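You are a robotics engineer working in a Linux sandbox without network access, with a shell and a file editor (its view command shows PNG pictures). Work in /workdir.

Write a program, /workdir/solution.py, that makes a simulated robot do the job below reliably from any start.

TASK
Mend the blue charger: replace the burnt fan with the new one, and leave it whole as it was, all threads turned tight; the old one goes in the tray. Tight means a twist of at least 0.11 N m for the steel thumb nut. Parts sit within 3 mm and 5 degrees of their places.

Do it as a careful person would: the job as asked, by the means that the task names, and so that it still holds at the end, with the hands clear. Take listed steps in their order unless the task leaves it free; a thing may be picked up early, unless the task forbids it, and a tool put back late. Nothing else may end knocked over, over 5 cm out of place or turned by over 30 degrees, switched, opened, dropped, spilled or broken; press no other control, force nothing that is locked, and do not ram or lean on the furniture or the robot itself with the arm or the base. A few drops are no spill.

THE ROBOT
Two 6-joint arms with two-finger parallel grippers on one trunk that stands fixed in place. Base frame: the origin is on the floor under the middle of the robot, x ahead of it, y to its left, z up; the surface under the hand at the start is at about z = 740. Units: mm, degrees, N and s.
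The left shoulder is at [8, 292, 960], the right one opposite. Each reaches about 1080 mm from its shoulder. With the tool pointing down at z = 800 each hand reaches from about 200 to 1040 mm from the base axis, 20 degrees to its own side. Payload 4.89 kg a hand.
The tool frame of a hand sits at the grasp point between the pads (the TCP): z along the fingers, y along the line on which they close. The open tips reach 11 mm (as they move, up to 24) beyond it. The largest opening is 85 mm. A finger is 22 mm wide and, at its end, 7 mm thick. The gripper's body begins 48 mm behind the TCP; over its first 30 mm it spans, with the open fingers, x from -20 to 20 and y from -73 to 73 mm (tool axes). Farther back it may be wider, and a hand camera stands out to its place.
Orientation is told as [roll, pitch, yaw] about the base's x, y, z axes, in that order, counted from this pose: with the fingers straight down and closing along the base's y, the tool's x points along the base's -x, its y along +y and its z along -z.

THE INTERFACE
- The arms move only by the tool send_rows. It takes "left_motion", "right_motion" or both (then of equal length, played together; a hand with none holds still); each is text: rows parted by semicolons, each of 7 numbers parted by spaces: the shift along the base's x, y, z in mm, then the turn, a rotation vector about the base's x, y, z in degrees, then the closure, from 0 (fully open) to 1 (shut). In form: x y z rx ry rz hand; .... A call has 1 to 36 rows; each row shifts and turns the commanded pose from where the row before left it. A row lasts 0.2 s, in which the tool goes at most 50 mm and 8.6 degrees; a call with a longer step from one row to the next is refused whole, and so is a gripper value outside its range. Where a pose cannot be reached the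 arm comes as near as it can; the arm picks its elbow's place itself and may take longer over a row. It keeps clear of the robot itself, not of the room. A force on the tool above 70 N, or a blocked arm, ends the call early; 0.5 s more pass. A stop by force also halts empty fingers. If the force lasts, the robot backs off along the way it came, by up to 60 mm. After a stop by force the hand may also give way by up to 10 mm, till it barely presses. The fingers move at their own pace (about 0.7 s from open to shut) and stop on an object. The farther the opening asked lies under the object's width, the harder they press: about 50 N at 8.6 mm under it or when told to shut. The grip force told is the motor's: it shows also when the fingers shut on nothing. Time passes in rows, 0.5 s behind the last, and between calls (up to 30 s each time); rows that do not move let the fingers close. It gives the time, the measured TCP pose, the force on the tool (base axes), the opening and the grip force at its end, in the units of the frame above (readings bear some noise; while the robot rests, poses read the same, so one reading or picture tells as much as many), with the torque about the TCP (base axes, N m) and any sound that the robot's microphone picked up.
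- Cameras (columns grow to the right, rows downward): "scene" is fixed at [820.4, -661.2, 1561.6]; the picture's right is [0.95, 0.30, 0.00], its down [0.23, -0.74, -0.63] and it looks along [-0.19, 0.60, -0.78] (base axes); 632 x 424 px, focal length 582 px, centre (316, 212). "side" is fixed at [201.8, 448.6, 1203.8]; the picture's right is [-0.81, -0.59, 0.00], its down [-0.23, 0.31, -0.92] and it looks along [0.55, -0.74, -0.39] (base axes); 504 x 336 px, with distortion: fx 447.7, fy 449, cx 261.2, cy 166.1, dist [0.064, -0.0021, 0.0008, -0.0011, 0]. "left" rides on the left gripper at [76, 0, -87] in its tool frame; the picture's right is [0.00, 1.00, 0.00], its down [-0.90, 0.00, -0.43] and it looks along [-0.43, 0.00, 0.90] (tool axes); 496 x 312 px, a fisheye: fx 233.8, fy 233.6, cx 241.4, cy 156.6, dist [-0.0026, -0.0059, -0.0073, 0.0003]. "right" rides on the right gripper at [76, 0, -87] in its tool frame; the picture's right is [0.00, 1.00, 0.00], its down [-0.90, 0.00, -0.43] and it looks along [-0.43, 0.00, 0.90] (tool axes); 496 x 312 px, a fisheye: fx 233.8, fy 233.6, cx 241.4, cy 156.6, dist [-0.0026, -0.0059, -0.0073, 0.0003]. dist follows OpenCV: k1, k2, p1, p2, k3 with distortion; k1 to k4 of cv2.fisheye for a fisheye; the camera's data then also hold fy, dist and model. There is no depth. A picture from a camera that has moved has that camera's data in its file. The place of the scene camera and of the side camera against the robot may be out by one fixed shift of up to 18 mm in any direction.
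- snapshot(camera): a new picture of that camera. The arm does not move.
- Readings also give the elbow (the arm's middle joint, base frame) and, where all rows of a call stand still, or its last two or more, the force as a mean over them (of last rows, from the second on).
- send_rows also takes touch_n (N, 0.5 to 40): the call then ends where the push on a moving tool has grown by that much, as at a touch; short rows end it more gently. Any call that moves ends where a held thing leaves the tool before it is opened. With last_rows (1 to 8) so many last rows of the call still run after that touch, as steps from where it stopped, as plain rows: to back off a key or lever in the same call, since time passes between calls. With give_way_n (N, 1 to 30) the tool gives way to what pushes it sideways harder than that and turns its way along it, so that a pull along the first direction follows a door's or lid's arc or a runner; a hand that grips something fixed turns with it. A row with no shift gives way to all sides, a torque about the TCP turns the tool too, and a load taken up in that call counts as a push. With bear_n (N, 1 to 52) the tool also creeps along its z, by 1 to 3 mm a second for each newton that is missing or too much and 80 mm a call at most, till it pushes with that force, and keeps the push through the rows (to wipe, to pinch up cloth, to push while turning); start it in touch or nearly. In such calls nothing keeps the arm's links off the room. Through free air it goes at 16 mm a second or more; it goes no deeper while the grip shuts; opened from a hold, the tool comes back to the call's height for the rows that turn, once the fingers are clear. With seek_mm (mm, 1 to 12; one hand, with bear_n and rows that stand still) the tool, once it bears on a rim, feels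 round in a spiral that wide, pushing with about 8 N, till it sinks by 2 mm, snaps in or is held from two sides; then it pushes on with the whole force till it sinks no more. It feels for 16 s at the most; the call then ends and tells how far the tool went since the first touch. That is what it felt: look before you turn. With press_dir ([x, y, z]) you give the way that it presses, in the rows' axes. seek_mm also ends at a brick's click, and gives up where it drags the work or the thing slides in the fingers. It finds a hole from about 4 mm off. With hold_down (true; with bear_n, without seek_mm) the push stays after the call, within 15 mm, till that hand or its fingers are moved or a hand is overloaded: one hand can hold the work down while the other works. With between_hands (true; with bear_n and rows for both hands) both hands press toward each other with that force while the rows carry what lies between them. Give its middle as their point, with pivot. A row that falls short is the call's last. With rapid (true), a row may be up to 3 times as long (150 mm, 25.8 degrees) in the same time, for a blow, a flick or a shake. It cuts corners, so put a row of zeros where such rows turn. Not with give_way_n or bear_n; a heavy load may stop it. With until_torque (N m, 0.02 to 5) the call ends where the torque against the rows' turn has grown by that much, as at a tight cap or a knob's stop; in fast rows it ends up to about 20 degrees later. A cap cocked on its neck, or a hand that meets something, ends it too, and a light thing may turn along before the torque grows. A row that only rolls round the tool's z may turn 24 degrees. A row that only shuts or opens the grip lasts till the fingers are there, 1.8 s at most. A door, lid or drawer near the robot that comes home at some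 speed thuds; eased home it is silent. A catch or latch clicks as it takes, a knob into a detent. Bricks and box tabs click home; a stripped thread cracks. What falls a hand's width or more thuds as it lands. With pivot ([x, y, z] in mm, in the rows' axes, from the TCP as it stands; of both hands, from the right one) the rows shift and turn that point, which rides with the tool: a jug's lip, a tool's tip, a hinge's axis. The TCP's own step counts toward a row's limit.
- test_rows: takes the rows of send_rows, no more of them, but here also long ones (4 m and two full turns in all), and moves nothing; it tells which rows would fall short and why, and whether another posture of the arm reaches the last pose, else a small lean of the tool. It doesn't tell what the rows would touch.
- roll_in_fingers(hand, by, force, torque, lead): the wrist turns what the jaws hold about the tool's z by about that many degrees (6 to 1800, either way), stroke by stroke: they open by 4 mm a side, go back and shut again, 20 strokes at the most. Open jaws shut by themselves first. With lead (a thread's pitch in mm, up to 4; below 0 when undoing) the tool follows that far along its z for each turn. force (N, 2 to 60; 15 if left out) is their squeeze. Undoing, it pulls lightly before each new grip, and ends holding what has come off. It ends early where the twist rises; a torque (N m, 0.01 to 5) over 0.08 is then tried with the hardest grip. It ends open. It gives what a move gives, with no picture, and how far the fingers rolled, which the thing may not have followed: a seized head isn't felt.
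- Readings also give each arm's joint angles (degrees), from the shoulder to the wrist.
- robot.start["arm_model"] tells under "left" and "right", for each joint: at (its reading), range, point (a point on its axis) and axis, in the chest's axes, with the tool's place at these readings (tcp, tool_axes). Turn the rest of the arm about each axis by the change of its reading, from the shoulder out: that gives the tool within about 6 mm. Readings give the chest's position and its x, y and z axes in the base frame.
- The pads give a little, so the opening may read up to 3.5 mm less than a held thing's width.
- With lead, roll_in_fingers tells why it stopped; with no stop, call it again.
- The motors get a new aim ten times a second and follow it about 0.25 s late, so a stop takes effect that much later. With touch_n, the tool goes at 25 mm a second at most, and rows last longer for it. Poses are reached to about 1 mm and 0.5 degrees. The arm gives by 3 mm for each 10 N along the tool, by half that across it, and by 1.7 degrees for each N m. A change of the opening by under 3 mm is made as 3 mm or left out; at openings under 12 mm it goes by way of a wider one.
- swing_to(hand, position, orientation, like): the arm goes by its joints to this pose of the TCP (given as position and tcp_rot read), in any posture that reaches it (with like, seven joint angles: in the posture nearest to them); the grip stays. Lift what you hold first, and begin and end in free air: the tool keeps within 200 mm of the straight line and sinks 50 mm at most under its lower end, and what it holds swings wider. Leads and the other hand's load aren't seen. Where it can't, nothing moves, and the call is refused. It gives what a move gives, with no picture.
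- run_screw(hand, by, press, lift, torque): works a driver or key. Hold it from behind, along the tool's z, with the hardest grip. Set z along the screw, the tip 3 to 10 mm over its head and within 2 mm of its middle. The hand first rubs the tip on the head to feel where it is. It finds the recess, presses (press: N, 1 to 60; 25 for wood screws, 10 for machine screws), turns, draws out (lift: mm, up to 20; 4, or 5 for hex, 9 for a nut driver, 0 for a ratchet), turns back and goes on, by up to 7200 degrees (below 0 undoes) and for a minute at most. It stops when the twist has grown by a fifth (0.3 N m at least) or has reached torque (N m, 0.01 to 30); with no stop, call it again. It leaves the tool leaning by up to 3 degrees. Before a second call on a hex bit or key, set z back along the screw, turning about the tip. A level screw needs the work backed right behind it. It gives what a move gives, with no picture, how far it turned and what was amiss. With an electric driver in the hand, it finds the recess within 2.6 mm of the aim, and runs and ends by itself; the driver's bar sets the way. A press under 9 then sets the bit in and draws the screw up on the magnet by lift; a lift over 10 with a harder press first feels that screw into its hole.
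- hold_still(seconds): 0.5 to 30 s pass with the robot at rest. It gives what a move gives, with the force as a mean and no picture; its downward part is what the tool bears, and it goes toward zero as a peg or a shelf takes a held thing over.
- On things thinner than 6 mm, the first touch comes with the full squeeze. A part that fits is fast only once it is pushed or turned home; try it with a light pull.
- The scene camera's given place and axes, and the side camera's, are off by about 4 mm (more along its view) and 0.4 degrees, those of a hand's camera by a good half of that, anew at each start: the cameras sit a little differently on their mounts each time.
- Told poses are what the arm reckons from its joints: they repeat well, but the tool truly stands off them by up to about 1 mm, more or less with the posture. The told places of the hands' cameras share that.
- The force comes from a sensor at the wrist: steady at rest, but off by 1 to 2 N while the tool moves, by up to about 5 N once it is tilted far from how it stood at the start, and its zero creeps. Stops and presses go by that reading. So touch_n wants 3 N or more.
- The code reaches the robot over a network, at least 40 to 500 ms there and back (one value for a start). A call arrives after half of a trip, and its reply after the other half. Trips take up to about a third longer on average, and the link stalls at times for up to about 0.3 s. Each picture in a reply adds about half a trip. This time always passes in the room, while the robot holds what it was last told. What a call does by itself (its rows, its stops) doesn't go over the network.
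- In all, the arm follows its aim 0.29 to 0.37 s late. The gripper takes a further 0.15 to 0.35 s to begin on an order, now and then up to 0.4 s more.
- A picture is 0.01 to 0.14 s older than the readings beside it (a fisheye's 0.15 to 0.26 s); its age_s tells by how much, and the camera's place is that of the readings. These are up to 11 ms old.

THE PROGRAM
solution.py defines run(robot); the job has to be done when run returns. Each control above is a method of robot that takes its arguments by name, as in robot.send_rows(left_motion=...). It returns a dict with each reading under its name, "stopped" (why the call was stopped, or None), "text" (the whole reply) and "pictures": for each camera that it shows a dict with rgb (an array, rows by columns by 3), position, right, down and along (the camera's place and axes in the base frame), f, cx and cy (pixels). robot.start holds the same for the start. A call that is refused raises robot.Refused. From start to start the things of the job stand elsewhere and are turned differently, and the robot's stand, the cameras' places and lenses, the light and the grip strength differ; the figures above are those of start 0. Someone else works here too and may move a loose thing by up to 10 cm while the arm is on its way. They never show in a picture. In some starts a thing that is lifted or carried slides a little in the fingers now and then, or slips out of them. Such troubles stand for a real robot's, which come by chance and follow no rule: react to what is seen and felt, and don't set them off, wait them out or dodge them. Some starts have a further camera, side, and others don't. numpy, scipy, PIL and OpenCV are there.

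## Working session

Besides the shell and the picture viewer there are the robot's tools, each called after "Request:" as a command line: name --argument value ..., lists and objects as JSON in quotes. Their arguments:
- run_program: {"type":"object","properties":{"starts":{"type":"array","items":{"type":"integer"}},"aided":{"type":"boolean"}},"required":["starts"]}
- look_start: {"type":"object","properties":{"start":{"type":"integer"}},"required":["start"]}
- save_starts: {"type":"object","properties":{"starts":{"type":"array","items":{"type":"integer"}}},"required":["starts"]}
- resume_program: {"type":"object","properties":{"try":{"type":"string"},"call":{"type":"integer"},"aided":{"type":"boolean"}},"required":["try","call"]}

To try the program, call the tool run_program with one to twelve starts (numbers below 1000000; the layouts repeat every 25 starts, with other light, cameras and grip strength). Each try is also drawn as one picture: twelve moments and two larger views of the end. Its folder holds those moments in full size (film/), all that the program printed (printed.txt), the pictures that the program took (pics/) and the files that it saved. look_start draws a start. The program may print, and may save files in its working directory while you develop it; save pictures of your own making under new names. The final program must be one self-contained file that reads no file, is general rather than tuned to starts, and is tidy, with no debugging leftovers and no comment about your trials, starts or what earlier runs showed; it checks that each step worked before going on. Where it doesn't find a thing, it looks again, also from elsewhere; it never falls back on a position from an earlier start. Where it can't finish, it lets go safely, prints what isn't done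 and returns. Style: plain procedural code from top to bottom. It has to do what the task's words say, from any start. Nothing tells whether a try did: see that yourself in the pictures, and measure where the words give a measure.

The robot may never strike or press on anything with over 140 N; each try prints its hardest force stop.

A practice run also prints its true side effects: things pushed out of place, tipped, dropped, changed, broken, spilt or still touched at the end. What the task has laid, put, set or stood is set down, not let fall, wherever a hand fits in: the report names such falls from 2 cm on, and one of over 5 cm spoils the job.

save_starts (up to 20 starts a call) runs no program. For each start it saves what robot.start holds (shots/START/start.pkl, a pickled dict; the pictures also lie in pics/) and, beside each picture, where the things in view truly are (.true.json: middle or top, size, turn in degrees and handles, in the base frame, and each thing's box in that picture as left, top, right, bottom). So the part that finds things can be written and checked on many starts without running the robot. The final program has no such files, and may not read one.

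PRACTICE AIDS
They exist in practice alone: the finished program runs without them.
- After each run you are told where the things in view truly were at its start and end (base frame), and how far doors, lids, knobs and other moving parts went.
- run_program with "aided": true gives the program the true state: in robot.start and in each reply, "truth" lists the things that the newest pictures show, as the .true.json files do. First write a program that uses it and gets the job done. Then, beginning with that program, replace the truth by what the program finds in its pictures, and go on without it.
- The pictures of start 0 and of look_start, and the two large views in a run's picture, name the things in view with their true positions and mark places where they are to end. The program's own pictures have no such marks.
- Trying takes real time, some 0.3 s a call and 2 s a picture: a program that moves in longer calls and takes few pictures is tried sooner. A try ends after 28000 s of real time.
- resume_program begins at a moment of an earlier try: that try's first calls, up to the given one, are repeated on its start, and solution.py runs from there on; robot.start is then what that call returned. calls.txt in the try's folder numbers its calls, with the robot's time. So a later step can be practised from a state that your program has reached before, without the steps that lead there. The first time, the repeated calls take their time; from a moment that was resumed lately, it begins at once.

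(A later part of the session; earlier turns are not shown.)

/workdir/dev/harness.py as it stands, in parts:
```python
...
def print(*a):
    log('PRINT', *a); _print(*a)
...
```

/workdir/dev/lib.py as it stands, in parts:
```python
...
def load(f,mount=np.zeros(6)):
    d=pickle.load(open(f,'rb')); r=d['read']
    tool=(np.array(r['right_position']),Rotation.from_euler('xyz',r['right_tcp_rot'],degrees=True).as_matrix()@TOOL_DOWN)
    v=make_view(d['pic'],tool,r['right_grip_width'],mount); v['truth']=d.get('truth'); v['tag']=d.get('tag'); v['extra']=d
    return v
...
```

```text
truly, at the start (base frame, mm): blue charger middle [639.0, -22.0, 795.0], turned -95.0 degrees; new fan middle [762.0, -203.0, 754.0], turned 7.0 degrees; white dust filter middle [639.0, -22.0, 828.0], turned -95.0 degrees; grey finger guard middle [639.0, -22.0, 837.0], turned -95.0 degrees; steel thumb nut middle [617.0, 5.0, 848.0], turned -95.0 degrees; steel thumb nut middle [662.0, -49.0, 848.0], turned -95.0 degrees; burnt fan middle [639.0, -27.0, 810.0], turned -95.0 degrees; tray top [710.0, 140.0, 746.0], turned -90.0 degrees; silver finned converter middle [694.0, 260.0, 752.0], turned 3.0 degrees; brown return box right front ear middle [607.0, 350.0, 741.0], turned to -0.0 degrees (shut 90.0, open 0.0); brown return box right side middle [676.0, 349.0, 741.0], turned to 0.0 degrees (shut 90.0, open 0.0); brown return box right back ear middle [743.0, 350.0, 741.0], turned to 0.0 degrees (shut 90.0, open 0.0); tray middle [710.0, 140.0, 754.0], turned -90.0 degrees; brown return box front wall middle [608.0, 450.0, 741.0], turned to -0.0 degrees (shut 90.0, open 0.0); brown return box wall top middle [585.0, 450.0, 741.0], turned to -0.0 degrees (shut 90.0, open 0.0); brown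 return box inner wall middle [563.0, 450.0, 741.0], turned to 0.0 degrees (shut 90.0, open 0.0)
truly, at the end (base frame, mm): blue charger middle [639.0, -23.0, 795.0], turned -95.0 degrees; new fan middle [638.0, -27.0, 810.0], turned -95.0 degrees; white dust filter middle [640.0, -23.0, 828.0], turned -95.0 degrees; grey finger guard middle [640.0, -23.0, 837.0], turned -95.0 degrees; steel thumb nut middle [616.0, 4.0, 848.0], turned -4.0 degrees; steel thumb nut middle [662.0, -50.0, 848.0], turned -2.0 degrees; burnt fan middle [710.0, 140.0, 758.0], turned -90.0 degrees; tray top [710.0, 140.0, 746.0], turned -90.0 degrees; tray middle [710.0, 140.0, 754.0], turned -90.0 degrees; silver finned converter middle [694.0, 260.0, 752.0], turned 3.0 degrees; fan leaflet middle [955.0, -43.0, 874.0], turned -83.0 degrees; brown return box inner wall middle [563.0, 450.0, 741.0], turned to 0.0 degrees (shut 90.0, open 0.0); brown return box right side middle [676.0, 349.0, 741.0], turned to 0.0 degrees (shut 90.0, open 0.0); brown return box right back ear middle [743.0, 350.0, 741.0], turned to 0.0 degrees (shut 90.0, open 0.0); brown return box wall top middle [585.0, 450.0, 741.0], turned to -0.0 degrees (shut 90.0, open 0.0); brown return box front wall middle [608.0, 450.0, 741.0], turned to -0.0 degrees (shut 90.0, open 0.0)
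truly, parts that move: brown return box right front ear turns from 90 (shut) to 0 (open) degrees: -0 at the start, -0 to -0 on the way, -0 at the end; brown return box right side turns from 90 (shut) to 0 (open) degrees: 0 at the start, 0 to 0 on the way, 0 at the end; brown return box right back ear turns from 90 (shut) to 0 (open) degrees: 0 at the start, 0 to 0 on the way, 0 at the end; brown return box front wall turns from 90 (shut) to 0 (open) degrees: -0 at the start, -0 to -0 on the way, -0 at the end; brown return box wall top turns from 90 (shut) to 0 (open) degrees: -0 at the start, -0 to -0 on the way, -0 at the end; brown return box inner wall turns from 90 (shut) to 0 (open) degrees: 0 at the start, 0 to 0 on the way, 0 at the end; brown return box left front ear turns from 90 (shut) to 0 (open) degrees: -0 at the start, -0 to -0 on the way, -0 at the end; brown return box left side turns from 90 (shut) to 0 (open) degrees: 0 at the start, 0 to 0 on the way, 0 at the end
Mishap: the nut 1 has moved.
Done: the new fan is in, both nuts are tight and the burnt fan is in the tray.

start 720: the program ran to its end; ended at 839 s after 387 calls; force stops 0; side effects: none; picture: runs/053_start720/film.png
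truly, at the start (base frame, mm): blue charger middle [835.0, -43.0, 795.0], turned -92.0 degrees; new fan middle [621.0, -45.0, 754.0], turned -52.0 degrees; white dust filter middle [835.0, -43.0, 828.0], turned -92.0 degrees; grey finger guard middle [835.0, -43.0, 837.0], turned -92.0 degrees; steel thumb nut middle [811.0, -17.0, 848.0], turned -92.0 degrees; steel thumb nut middle [859.0, -69.0, 848.0], turned -92.0 degrees; burnt fan middle [835.0, -47.0, 810.0], turned -92.0 degrees; tray top [710.0, 140.0, 746.0], turned -90.0 degrees; brown return box right front ear middle [607.0, 350.0, 741.0], turned to -0.0 degrees (shut 90.0, open 0.0); silver finned converter middle [694.0, 260.0, 752.0], turned 3.0 degrees; brown return box right side middle [676.0, 349.0, 741.0], turned to 0.0 degrees (shut 90.0, open 0.0); brown return box inner wall middle [563.0, 450.0, 741.0], turned to 0.0 degrees (shut 90.0, open 0.0); brown return box wall top middle [585.0, 450.0, 741.0], turned to -0.0 degrees (shut 90.0, open 0.0); tray middle [710.0, 140.0, 754.0], turned -90.0 degrees; brown return box front wall middle [608.0, 450.0, 741.0], turned to -0.0 degrees (shut 90.0, open 0.0); brown return box right back ear middle [743.0, 350.0, 741.0], turned to 0.0 degrees (shut 90.0, open 0.0)
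truly, at the end (base frame, mm): blue charger middle [835.0, -43.0, 795.0], turned -91.0 degrees; new fan middle [835.0, -48.0, 810.0], turned -91.0 degrees; white dust filter middle [835.0, -43.0, 828.0], turned -91.0 degrees; grey finger guard middle [835.0, -43.0, 837.0], turned -91.0 degrees; steel thumb nut middle [811.0, -18.0, 848.0], turned -10.0 degrees; steel thumb nut middle [860.0, -69.0, 848.0], turned 166.0 degrees; burnt fan middle [710.0, 140.0, 758.0], turned -90.0 degrees; tray top [710.0, 140.0, 746.0], turned -90.0 degrees; tray middle [710.0, 140.0, 754.0], turned -90.0 degrees; silver finned converter middle [694.0, 260.0, 752.0], turned 3.0 degrees; brown return box inner wall middle [563.0, 450.0, 741.0], turned to 0.0 degrees (shut 90.0, open 0.0); brown return box right side middle [676.0, 349.0, 741.0], turned to 0.0 degrees (shut 90.0, open 0.0); brown return box right back ear middle [743.0, 350.0, 741.0], turned to 0.0 degrees (shut 90.0, open 0.0); brown return box wall top middle [585.0, 450.0, 741.0], turned to -0.0 degrees (shut 90.0, open 0.0); brown return box front wall middle [608.0, 450.0, 741.0], turned to -0.0 degrees (shut 90.0, open 0.0); brown return box right front ear middle [607.0, 350.0, 741.0], turned to -0.0 degrees (shut 90.0, open 0.0)
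truly, parts that move: brown return box right front ear turns from 90 (shut) to 0 (open) degrees: -0 at the start, -0 to -0 on the way, -0 at the end; brown return box right side turns from 90 (shut) to 0 (open) degrees: 0 at the start, 0 to 0 on the way, 0 at the end; brown return box inner wall turns from 90 (shut) to 0 (open) degrees: 0 at the start, 0 to 0 on the way, 0 at the end; brown return box wall top turns from 90 (shut) to 0 (open) degrees: -0 at the start, -0 to -0 on the way, -0 at the end; brown return box front wall turns from 90 (shut) to 0 (open) degrees: -0 at the start, -0 to -0 on the way, -0 at the end; brown return box right back ear turns from 90 (shut) to 0 (open) degrees: 0 at the start, 0 to 0 on the way, 0 at the end; brown return box left front ear turns from 90 (shut) to 0 (open) degrees: -0 at the start, -0 to -0 on the way, -0 at the end; brown return box left side turns from 90 (shut) to 0 (open) degrees: 0 at the start, 0 to 0 on the way, 0 at the end
Done: the new fan is in, both nuts are tight and the burnt fan is in the tray.

start 721: the program ran to its end; ended at 1036 s after 464 calls; force stops 0; side effects: none; picture: runs/053_start721/film.png
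truly, at the start (base frame, mm): blue charger middle [743.0, -95.0, 795.0], turned -134.0 degrees; new fan middle [735.0, -263.0, 754.0], turned 131.0 degrees; white dust filter middle [743.0, -95.0, 828.0], turned -134.0 degrees; grey finger guard middle [743.0, -95.0, 837.0], turned -134.0 degrees; steel thumb nut middle [742.0, -60.0, 848.0], turned -134.0 degrees; steel thumb nut middle [743.0, -130.0, 848.0], turned -134.0 degrees; burnt fan middle [739.0, -98.0, 810.0], turned -134.0 degrees; tray top [710.0, 90.0, 746.0], turned -90.0 degrees; silver finned converter middle [694.0, 210.0, 752.0], turned 3.0 degrees; brown return box right side middle [676.0, 299.0, 741.0], turned to 0.0 degrees (shut 90.0, open 0.0); brown return box right front ear middle [607.0, 300.0, 741.0], turned to -0.0 degrees (shut 90.0, open 0.0); brown return box right back ear middle [743.0, 300.0, 741.0], turned to 0.0 degrees (shut 90.0, open 0.0); tray middle [710.0, 90.0, 754.0], turned -90.0 degrees; brown return box middle [676.0, 400.0, 741.0], turned -90.0 degrees; brown return box front wall middle [608.0, 400.0, 741.0], turned to -0.0 degrees (shut 90.0, open 0.0); brown return box wall top middle [585.0, 400.0, 741.0], turned to -0.0 degrees (shut 90.0, open 0.0)
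truly, at the end (base frame, mm): blue charger middle [743.0, -95.0, 795.0], turned -134.0 degrees; new fan middle [740.0, -98.0, 810.0], turned -134.0 degrees; white dust filter middle [743.0, -95.0, 828.0], turned -133.0 degrees; grey finger guard middle [743.0, -95.0, 837.0], turned -133.0 degrees; steel thumb nut middle [742.0, -60.0, 848.0], turned -34.0 degrees; steel thumb nut middle [744.0, -130.0, 848.0], turned 115.0 degrees; burnt fan middle [708.0, 90.0, 758.0], turned -90.0 degrees; tray top [710.0, 90.0, 746.0], turned -90.0 degrees; tray middle [710.0, 90.0, 754.0], turned -90.0 degrees; silver finned converter middle [694.0, 210.0, 752.0], turned 3.0 degrees; brown return box right side middle [676.0, 299.0, 741.0], turned to 0.0 degrees (shut 90.0, open 0.0); brown return box inner wall middle [563.0, 400.0, 741.0], turned to 0.0 degrees (shut 90.0, open 0.0); brown return box right back ear middle [743.0, 300.0, 741.0], turned to 0.0 degrees (shut 90.0, open 0.0); brown return box wall top middle [585.0, 400.0, 741.0], turned to -0.0 degrees (shut 90.0, open 0.0); brown return box left front ear middle [607.0, 500.0, 741.0], turned to -0.0 degrees (shut 90.0, open 0.0); brown return box right front ear middle [607.0, 300.0, 741.0], turned to -0.0 degrees (shut 90.0, open 0.0)
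truly, parts that move: brown return box right side turns from 90 (shut) to 0 (open) degrees: 0 at the start, 0 to 0 on the way, 0 at the end; brown return box right front ear turns from 90 (shut) to 0 (open) degrees: -0 at the start, -0 to -0 on the way, -0 at the end; brown return box right back ear turns from 90 (shut) to 0 (open) degrees: 0 at the start, 0 to 0 on the way, 0 at the end; brown return box front wall turns from 90 (shut) to 0 (open) degrees: -0 at the start, -0 to -0 on the way, -0 at the end; brown return box wall top turns from 90 (shut) to 0 (open) degrees: -0 at the start, -0 to -0 on the way, -0 at the end; brown return box inner wall turns from 90 (shut) to 0 (open) degrees: 0 at the start, 0 to 0 on the way, 0 at the end; brown return box left front ear turns from 90 (shut) to 0 (open) degrees: -0 at the start, -0 to -0 on the way, -0 at the end; brown return box left side turns from 90 (shut) to 0 (open) degrees: 0 at the start, 0 to 0 on the way, 0 at the end
Mishap: the nut 2 has moved.
Done: the new fan is in, both nuts are tight and the burnt fan is in the tray.

start 722: the program ran to its end; ended at 1049 s after 531 calls; force stops 0; side effects: none; picture: runs/053_start722/film.png
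truly, at the start (base frame, mm): blue charger middle [643.0, -126.0, 795.0], turned -94.0 degrees; new fan middle [774.0, -151.0, 754.0], turned 99.0 degrees; white dust filter middle [643.0, -126.0, 828.0], turned -94.0 degrees; grey finger guard middle [643.0, -126.0, 837.0], turned -94.0 degrees; steel thumb nut middle [620.0, -99.0, 848.0], turned -94.0 degrees; steel thumb nut middle [667.0, -153.0, 848.0], turned -94.0 degrees; burnt fan middle [643.0, -131.0, 810.0], turned -94.0 degrees; tray top [630.0, 99.0, 746.0], turned -101.0 degrees; tray middle [630.0, 99.0, 754.0], turned -101.0 degrees; silver finned converter middle [694.0, 310.0, 752.0], turned 3.0 degrees; brown return box right front ear middle [607.0, 400.0, 741.0], turned to -0.0 degrees (shut 90.0, open 0.0); brown return box right side middle [676.0, 399.0, 741.0], turned to 0.0 degrees (shut 90.0, open 0.0); brown return box right back ear middle [743.0, 400.0, 741.0], turned to 0.0 degrees (shut 90.0, open 0.0)
truly, at the end (base frame, mm): blue charger middle [643.0, -126.0, 795.0], turned -94.0 degrees; new fan middle [643.0, -130.0, 810.0], turned -94.0 degrees; white dust filter middle [644.0, -126.0, 828.0], turned -94.0 degrees; grey finger guard middle [644.0, -126.0, 837.0], turned -94.0 degrees; steel thumb nut middle [620.0, -99.0, 848.0], turned -37.0 degrees; steel thumb nut middle [666.0, -153.0, 848.0], turned 142.0 degrees; burnt fan middle [631.0, 100.0, 758.0], turned -101.0 degrees; tray top [630.0, 99.0, 746.0], turned -101.0 degrees; tray middle [630.0, 99.0, 754.0], turned -101.0 degrees; brown return box inner wall middle [563.0, 500.0, 741.0], turned to 0.0 degrees (shut 90.0, open 0.0); silver finned converter middle [694.0, 310.0, 752.0], turned 3.0 degrees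; brown return box wall top middle [585.0, 500.0, 741.0], turned to -0.0 degrees (shut 90.0, open 0.0); brown return box front wall middle [608.0, 500.0, 741.0], turned to -0.0 degrees (shut 90.0, open 0.0); brown return box right front ear middle [607.0, 400.0, 741.0], turned to -0.0 degrees (shut 90.0, open 0.0); brown return box left front ear middle [607.0, 600.0, 741.0], turned to -0.0 degrees (shut 90.0, open 0.0); fan leaflet middle [983.0, 46.0, 874.0], turned -87.0 degrees
truly, parts that move: brown return box right front ear turns from 90 (shut) to 0 (open) degrees: -0 at the start, -0 to -0 on the way, -0 at the end; brown return box right side turns from 90 (shut) to 0 (open) degrees: 0 at the start, 0 to 0 on the way, 0 at the end; brown return box right back ear turns from 90 (shut) to 0 (open) degrees: 0 at the start, 0 to 0 on the way, 0 at the end; brown return box inner wall turns from 90 (shut) to 0 (open) degrees: 0 at the start, 0 to 0 on the way, 0 at the end; brown return box wall top turns from 90 (shut) to 0 (open) degrees: -0 at the start, -0 to -0 on the way, -0 at the end; brown return box front wall turns from 90 (shut) to 0 (open) degrees: -0 at the start, -0 to -0 on the way, -0 at the end; brown return box left front ear turns from 90 (shut) to 0 (open) degrees: -0 at the start, -0 to -0 on the way, -0 at the end; brown return box left side turns from 90 (shut) to 0 (open) degrees: 0 at the start, 0 to 0 on the way, 0 at the end
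Mishap: the nut 1 has moved.
Done: the new fan is in, both nuts are tight and the burnt fan is in the tray.

start 723: the program ran to its end; ended at 892 s after 530 calls; force stops 0; side effects: none; picture: runs/053_start723/film.png
truly, at the start (base frame, mm): blue charger middle [668.0, -177.0, 795.0], turned -77.0 degrees; new fan middle [795.0, -285.0, 754.0], turned -6.0 degrees; white dust filter middle [668.0, -177.0, 828.0], turned -77.0 degrees; grey finger guard middle [668.0, -177.0, 837.0], turned -77.0 degrees; steel thumb nut middle [638.0, -158.0, 848.0], turned -77.0 degrees; steel thumb nut middle [698.0, -196.0, 848.0], turned -77.0 degrees; burnt fan middle [669.0, -181.0, 810.0], turned -77.0 degrees; tray top [710.0, 40.0, 746.0], turned -90.0 degrees; silver finned converter middle [694.0, 160.0, 752.0], turned 3.0 degrees; brown return box right front ear middle [607.0, 250.0, 741.0], turned to -0.0 degrees (shut 90.0, open 0.0); brown return box right side middle [676.0, 249.0, 741.0], turned to 0.0 degrees (shut 90.0, open 0.0); tray middle [710.0, 40.0, 754.0], turned -90.0 degrees; brown return box right back ear middle [743.0, 250.0, 741.0], turned to 0.0 degrees (shut 90.0, open 0.0); brown return box front wall middle [608.0, 350.0, 741.0], turned to -0.0 degrees (shut 90.0, open 0.0); brown return box wall top middle [585.0, 350.0, 741.0], turned to -0.0 degrees (shut 90.0, open 0.0); brown return box inner wall middle [563.0, 350.0, 741.0], turned to 0.0 degrees (shut 90.0, open 0.0)
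truly, at the end (base frame, mm): blue charger middle [667.0, -176.0, 795.0], turned -77.0 degrees; new fan middle [668.0, -180.0, 810.0], turned -77.0 degrees; white dust filter middle [668.0, -176.0, 828.0], turned -78.0 degrees; grey finger guard middle [667.0, -176.0, 837.0], turned -78.0 degrees; steel thumb nut middle [638.0, -158.0, 848.0], turned -30.0 degrees; steel thumb nut middle [697.0, -195.0, 848.0], turned 14.0 degrees; burnt fan middle [710.0, 40.0, 758.0], turned -90.0 degrees; tray top [709.0, 40.0, 746.0], turned -90.0 degrees; tray middle [709.0, 40.0, 754.0], turned -90.0 degrees; silver finned converter middle [694.0, 160.0, 752.0], turned 3.0 degrees; brown return box right side middle [676.0, 249.0, 741.0], turned to 0.0 degrees (shut 90.0, open 0.0); brown return box right back ear middle [743.0, 250.0, 741.0], turned to 0.0 degrees (shut 90.0, open 0.0); brown return box left front ear middle [607.0, 450.0, 741.0], turned to -0.0 degrees (shut 90.0, open 0.0); fan leaflet middle [1029.0, -126.0, 874.0], turned -96.0 degrees; brown return box right front ear middle [607.0, 250.0, 741.0], turned to -0.0 degrees (shut 90.0, open 0.0); brown return box inner wall middle [563.0, 350.0, 741.0], turned to 0.0 degrees (shut 90.0, open 0.0)
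truly, parts that move: brown return box right front ear turns from 90 (shut) to 0 (open) degrees: -0 at the start, -0 to -0 on the way, -0 at the end; brown return box right side turns from 90 (shut) to 0 (open) degrees: 0 at the start, 0 to 0 on the way, 0 at the end; brown return box right back ear turns from 90 (shut) to 0 (open) degrees: 0 at the start, 0 to 0 on the way, 0 at the end; brown return box front wall turns from 90 (shut) to 0 (open) degrees: -0 at the start, -0 to -0 on the way, -0 at the end; brown return box wall top turns from 90 (shut) to 0 (open) degrees: -0 at the start, -0 to -0 on the way, -0 at the end; brown return box inner wall turns from 90 (shut) to 0 (open) degrees: 0 at the start, 0 to 0 on the way, 0 at the end; brown return box left front ear turns from 90 (shut) to 0 (open) degrees: -0 at the start, -0 to -0 on the way, -0 at the end; brown return box left side turns from 90 (shut) to 0 (open) degrees: 0 at the start, 0 to 0 on the way, 0 at the end
Mishap: the nut 1 slipped out of the fingers.
Done: the new fan is in, both nuts are tight and the burnt fan is in the tray.

start 724: the program ran to its end; ended at 903 s after 405 calls; force stops 0; side effects: none; picture: runs/053_start724/film.png
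truly, at the start (base frame, mm): blue charger middle [713.0, -154.0, 795.0], turned -104.0 degrees; new fan middle [618.0, -315.0, 754.0], turned 159.0 degrees; white dust filter middle [713.0, -154.0, 828.0], turned -104.0 degrees; grey finger guard middle [713.0, -154.0, 837.0], turned -104.0 degrees; steel thumb nut middle [695.0, -123.0, 848.0], turned -104.0 degrees; steel thumb nut middle [731.0, -184.0, 848.0], turned -104.0 degrees; burnt fan middle [712.0, -158.0, 810.0], turned -104.0 degrees; tray top [875.0, -174.0, 746.0], turned 161.0 degrees; brown return box right front ear middle [657.0, 250.0, 741.0], turned to -0.0 degrees (shut 90.0, open 0.0); silver finned converter middle [744.0, 161.0, 752.0], turned 3.0 degrees; brown return box right side middle [726.0, 250.0, 741.0], turned to 0.0 degrees (shut 90.0, open 0.0); brown return box inner wall middle [613.0, 350.0, 741.0], turned to 0.0 degrees (shut 90.0, open 0.0); brown return box wall top middle [635.0, 350.0, 741.0], turned to -0.0 degrees (shut 90.0, open 0.0); brown return box front wall middle [657.0, 350.0, 741.0], turned to -0.0 degrees (shut 90.0, open 0.0); brown return box right back ear middle [793.0, 250.0, 741.0], turned to 0.0 degrees (shut 90.0, open 0.0)
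truly, at the end (base frame, mm): blue charger middle [710.0, -154.0, 795.0], turned -105.0 degrees; new fan middle [710.0, -158.0, 810.0], turned -105.0 degrees; white dust filter middle [711.0, -154.0, 828.0], turned -105.0 degrees; grey finger guard middle [711.0, -154.0, 837.0], turned -105.0 degrees; steel thumb nut middle [693.0, -124.0, 848.0], turned -9.0 degrees; steel thumb nut middle [728.0, -185.0, 848.0], turned 137.0 degrees; burnt fan middle [876.0, -174.0, 758.0], turned 161.0 degrees; tray top [875.0, -174.0, 746.0], turned 161.0 degrees; tray middle [875.0, -174.0, 754.0], turned 161.0 degrees; fan leaflet middle [1090.0, -148.0, 874.0], turned -84.0 degrees; brown return box inner wall middle [613.0, 350.0, 741.0], turned to 0.0 degrees (shut 90.0, open 0.0); brown return box left front ear middle [656.0, 451.0, 741.0], turned to -0.0 degrees (shut 90.0, open 0.0); brown return box wall top middle [635.0, 350.0, 741.0], turned to -0.0 degrees (shut 90.0, open 0.0); brown return box front wall middle [657.0, 350.0, 741.0], turned to -0.0 degrees (shut 90.0, open 0.0); brown return box left side middle [726.0, 451.0, 741.0], turned to 0.0 degrees (shut 90.0, open 0.0)
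truly, parts that move: brown return box right front ear turns from 90 (shut) to 0 (open) degrees: -0 at the start, -0 to -0 on the way, -0 at the end; brown return box right side turns from 90 (shut) to 0 (open) degrees: 0 at the start, 0 to 0 on the way, 0 at the end; brown return box inner wall turns from 90 (shut) to 0 (open) degrees: 0 at the start, 0 to 0 on the way, 0 at the end; brown return box wall top turns from 90 (shut) to 0 (open) degrees: -0 at the start, -0 to -0 on the way, -0 at the end; brown return box front wall turns from 90 (shut) to 0 (open) degrees: -0 at the start, -0 to -0 on the way, -0 at the end; brown return box right back ear turns from 90 (shut) to 0 (open) degrees: 0 at the start, 0 to 0 on the way, 0 at the end; brown return box left front ear turns from 90 (shut) to 0 (open) degrees: -0 at the start, -0 to -0 on the way, -0 at the end; brown return box left side turns from 90 (shut) to 0 (open) degrees: 0 at the start, 0 to 0 on the way, 0 at the end
Done: the new fan is in, both nuts are tight and the burnt fan is in the tray.
```

```bash
cd /workdir; cmp solution.py dev/bak/final_053.py && echo same; wc -l solution.py; python3 -m py_compile solution.py && echo compiles; grep -n -i -E "open\(|np\.load|pickle|imread|imwrite|truth|start [0-9]|trial|debug" solution.py | head; ls runs | tail -14; ls runs/053_start723
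```

```text
same
1756 solution.py
compiles
051_start436
052_start425
053_start713
053_start714
053_start715
053_start716
053_start717
053_start718
053_start719
053_start720
053_start721
053_start722
053_start723
053_start724
calls.txt
film
film.png
pics
printed.txt
solution.py
```

```bash
cd /workdir; for d in runs/053_start*; do echo "== $d"; cat $d/printed.txt | tail -12; done
```

```text
== runs/053_start713
Mishap: the nut 1 has moved.
Done: the new fan is in, both nuts are tight and the burnt fan is in the tray.
== runs/053_start714
Mishap: the new fan slipped out of the fingers.
Done: the new fan is in, both nuts are tight and the burnt fan is in the tray.
== runs/053_start715
Done: the new fan is in, both nuts are tight and the burnt fan is in the tray.
== runs/053_start716
Done: the new fan is in, both nuts are tight and the burnt fan is in the tray.
== runs/053_start717
Done: the new fan is in, both nuts are tight and the burnt fan is in the tray.
== runs/053_start718
Done: the new fan is in, both nuts are tight and the burnt fan is in the tray.
== runs/053_start719
Mishap: the nut 1 has moved.
Done: the new fan is in, both nuts are tight and the burnt fan is in the tray.
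== runs/053_start720
Done: the new fan is in, both nuts are tight and the burnt fan is in the tray.
== runs/053_start721
Mishap: the nut 2 has moved.
Done: the new fan is in, both nuts are tight and the burnt fan is in the tray.
== runs/053_start722
Mishap: the nut 1 has moved.
Done: the new fan is in, both nuts are tight and the burnt fan is in the tray.
== runs/053_start723
Mishap: the nut 1 slipped out of the fingers.
Done: the new fan is in, both nuts are tight and the burnt fan is in the tray.
== runs/053_start724
Done: the new fan is in, both nuts are tight and the burnt fan is in the tray.
```

View /workdir/runs/053_start723/film.png

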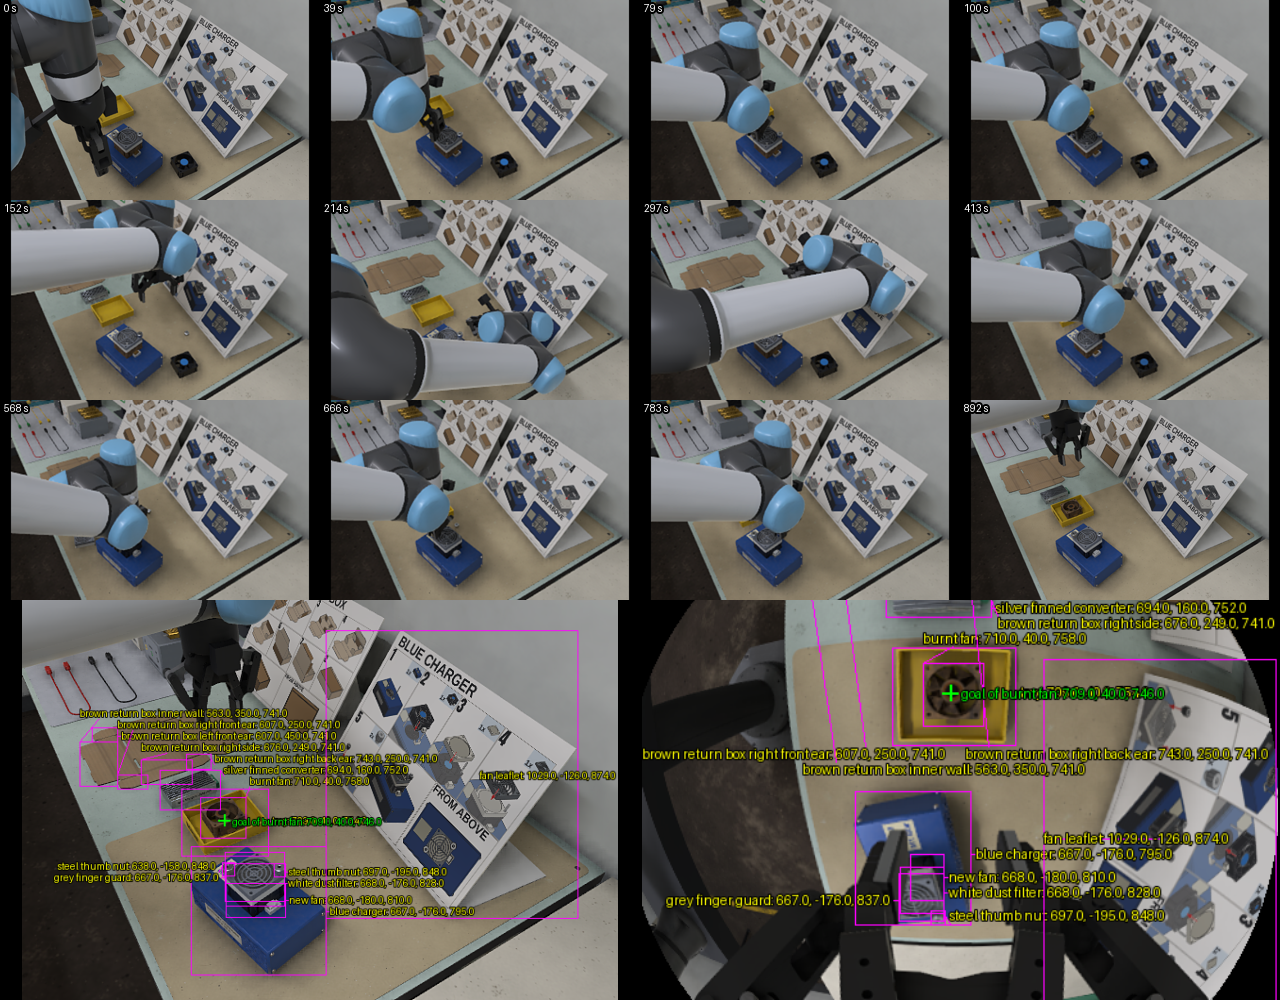

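View /workdir/runs/053_start714/film.png

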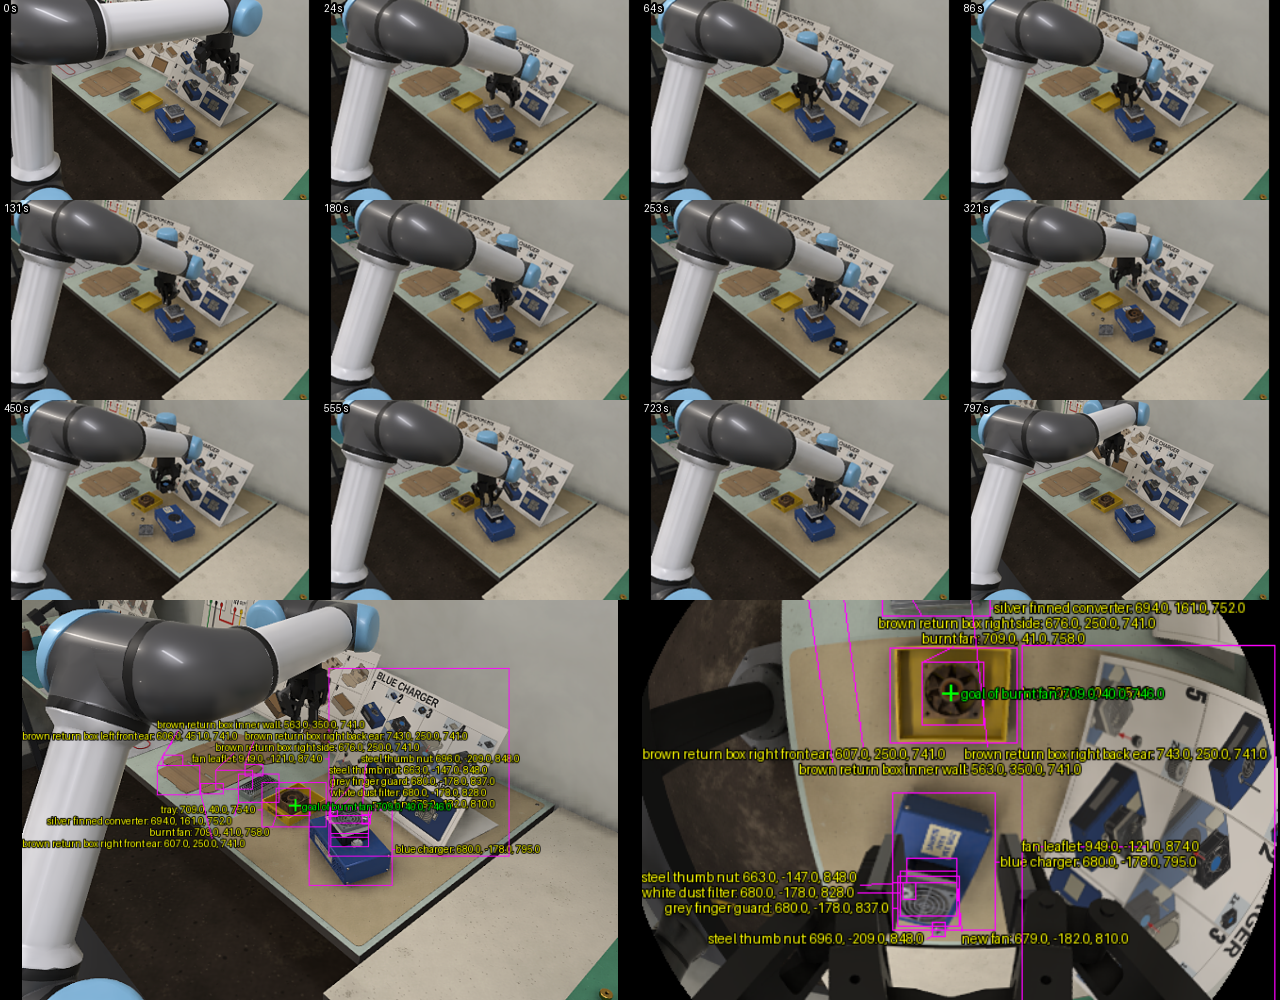

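```bash
cd /workdir; python3 - <<'E'
import json,glob,os
fs=sorted(glob.glob('shots/*/pics/*scene*.true.json'))
print(len(fs))
for f in fs:
    s=int(f.split('/')[1])
    if s%25 not in (14,23): continue
    d=json.load(open(f))
    L=d if isinstance(d,list) else d.get('things',d)
    print(f)
    for t in (L if isinstance(L,list) else [dict(name=k,**v) for k,v in L.items() if isinstance(v,dict)]):
        n=t.get('name','')
        if any(k in n for k in ('burnt fan','new fan','guard','filter','blue charger','thumb nut')):
            print('  ',{k:v for k,v in t.items() if k not in('box',)})
E
```

```text
25
shots/14/pics/000_scene.true.json
   {'name': 'blue charger', 'centre': [680.0, -178.0, 795.0], 'size': [176.0, 108.0, 108.0], 'yaw': -108.0, 'tilt': 0, 'foot_top_z': [742.0, 849.0]}
   {'name': 'new fan', 'centre': [664.0, -338.0, 754.0], 'size': [69.0, 60.0, 25.0], 'yaw': -68.0, 'tilt': 0, 'foot_top_z': [742.0, 767.0]}
   {'name': 'white dust filter', 'centre': [680.0, -178.0, 828.0], 'size': [60.0, 60.0, 10.0], 'yaw': -108.0, 'tilt': 0, 'foot_top_z': [823.0, 833.0]}
   {'name': 'grey finger guard', 'centre': [680.0, -178.0, 837.0], 'size': [60.0, 60.0, 9.0], 'yaw': -108.0, 'tilt': 0, 'foot_top_z': [833.0, 842.0]}
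   {'name': 'steel thumb nut', 'centre': [663.0, -147.0, 848.0], 'size': [16.0, 16.0, 14.0], 'yaw': -108.0, 'tilt': 0, 'foot_top_z': [841.0, 855.0]}
   {'name': 'steel thumb nut', 'centre': [696.0, -210.0, 848.0], 'size': [16.0, 16.0, 14.0], 'yaw': -108.0, 'tilt': 0, 'foot_top_z': [841.0, 855.0]}
   {'name': 'burnt fan', 'centre': [678.0, -183.0, 810.0], 'size': [69.0, 60.0, 25.0], 'yaw': -108.0, 'tilt': 0, 'foot_top_z': [798.0, 823.0]}
shots/23/pics/000_scene.true.json
   {'name': 'blue charger', 'centre': [668.0, -177.0, 795.0], 'size': [176.0, 108.0, 108.0], 'yaw': -77.0, 'tilt': 0, 'foot_top_z': [742.0, 849.0]}
   {'name': 'new fan', 'centre': [795.0, -284.0, 754.0], 'size': [69.0, 60.0, 25.0], 'yaw': -6.0, 'tilt': 0, 'foot_top_z': [742.0, 767.0]}
   {'name': 'white dust filter', 'centre': [668.0, -177.0, 828.0], 'size': [60.0, 60.0, 10.0], 'yaw': -77.0, 'tilt': 0, 'foot_top_z': [823.0, 833.0]}
   {'name': 'grey finger guard', 'centre': [668.0, -177.0, 837.0], 'size': [60.0, 60.0, 9.0], 'yaw': -77.0, 'tilt': 0, 'foot_top_z': [833.0, 842.0]}
   {'name': 'steel thumb nut', 'centre': [638.0, -158.0, 848.0], 'size': [16.0, 16.0, 14.0], 'yaw': -77.0, 'tilt': 0, 'foot_top_z': [841.0, 855.0]}
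   {'name': 'steel thumb nut', 'centre': [698.0, -196.0, 848.0], 'size': [16.0, 16.0, 14.0], 'yaw': -77.0, 'tilt': 0, 'foot_top_z': [841.0, 855.0]}
   {'name': 'burnt fan', 'centre': [669.0, -181.0, 810.0], 'size': [69.0, 60.0, 25.0], 'yaw': -77.0, 'tilt': 0, 'foot_top_z': [798.0, 823.0]}
```

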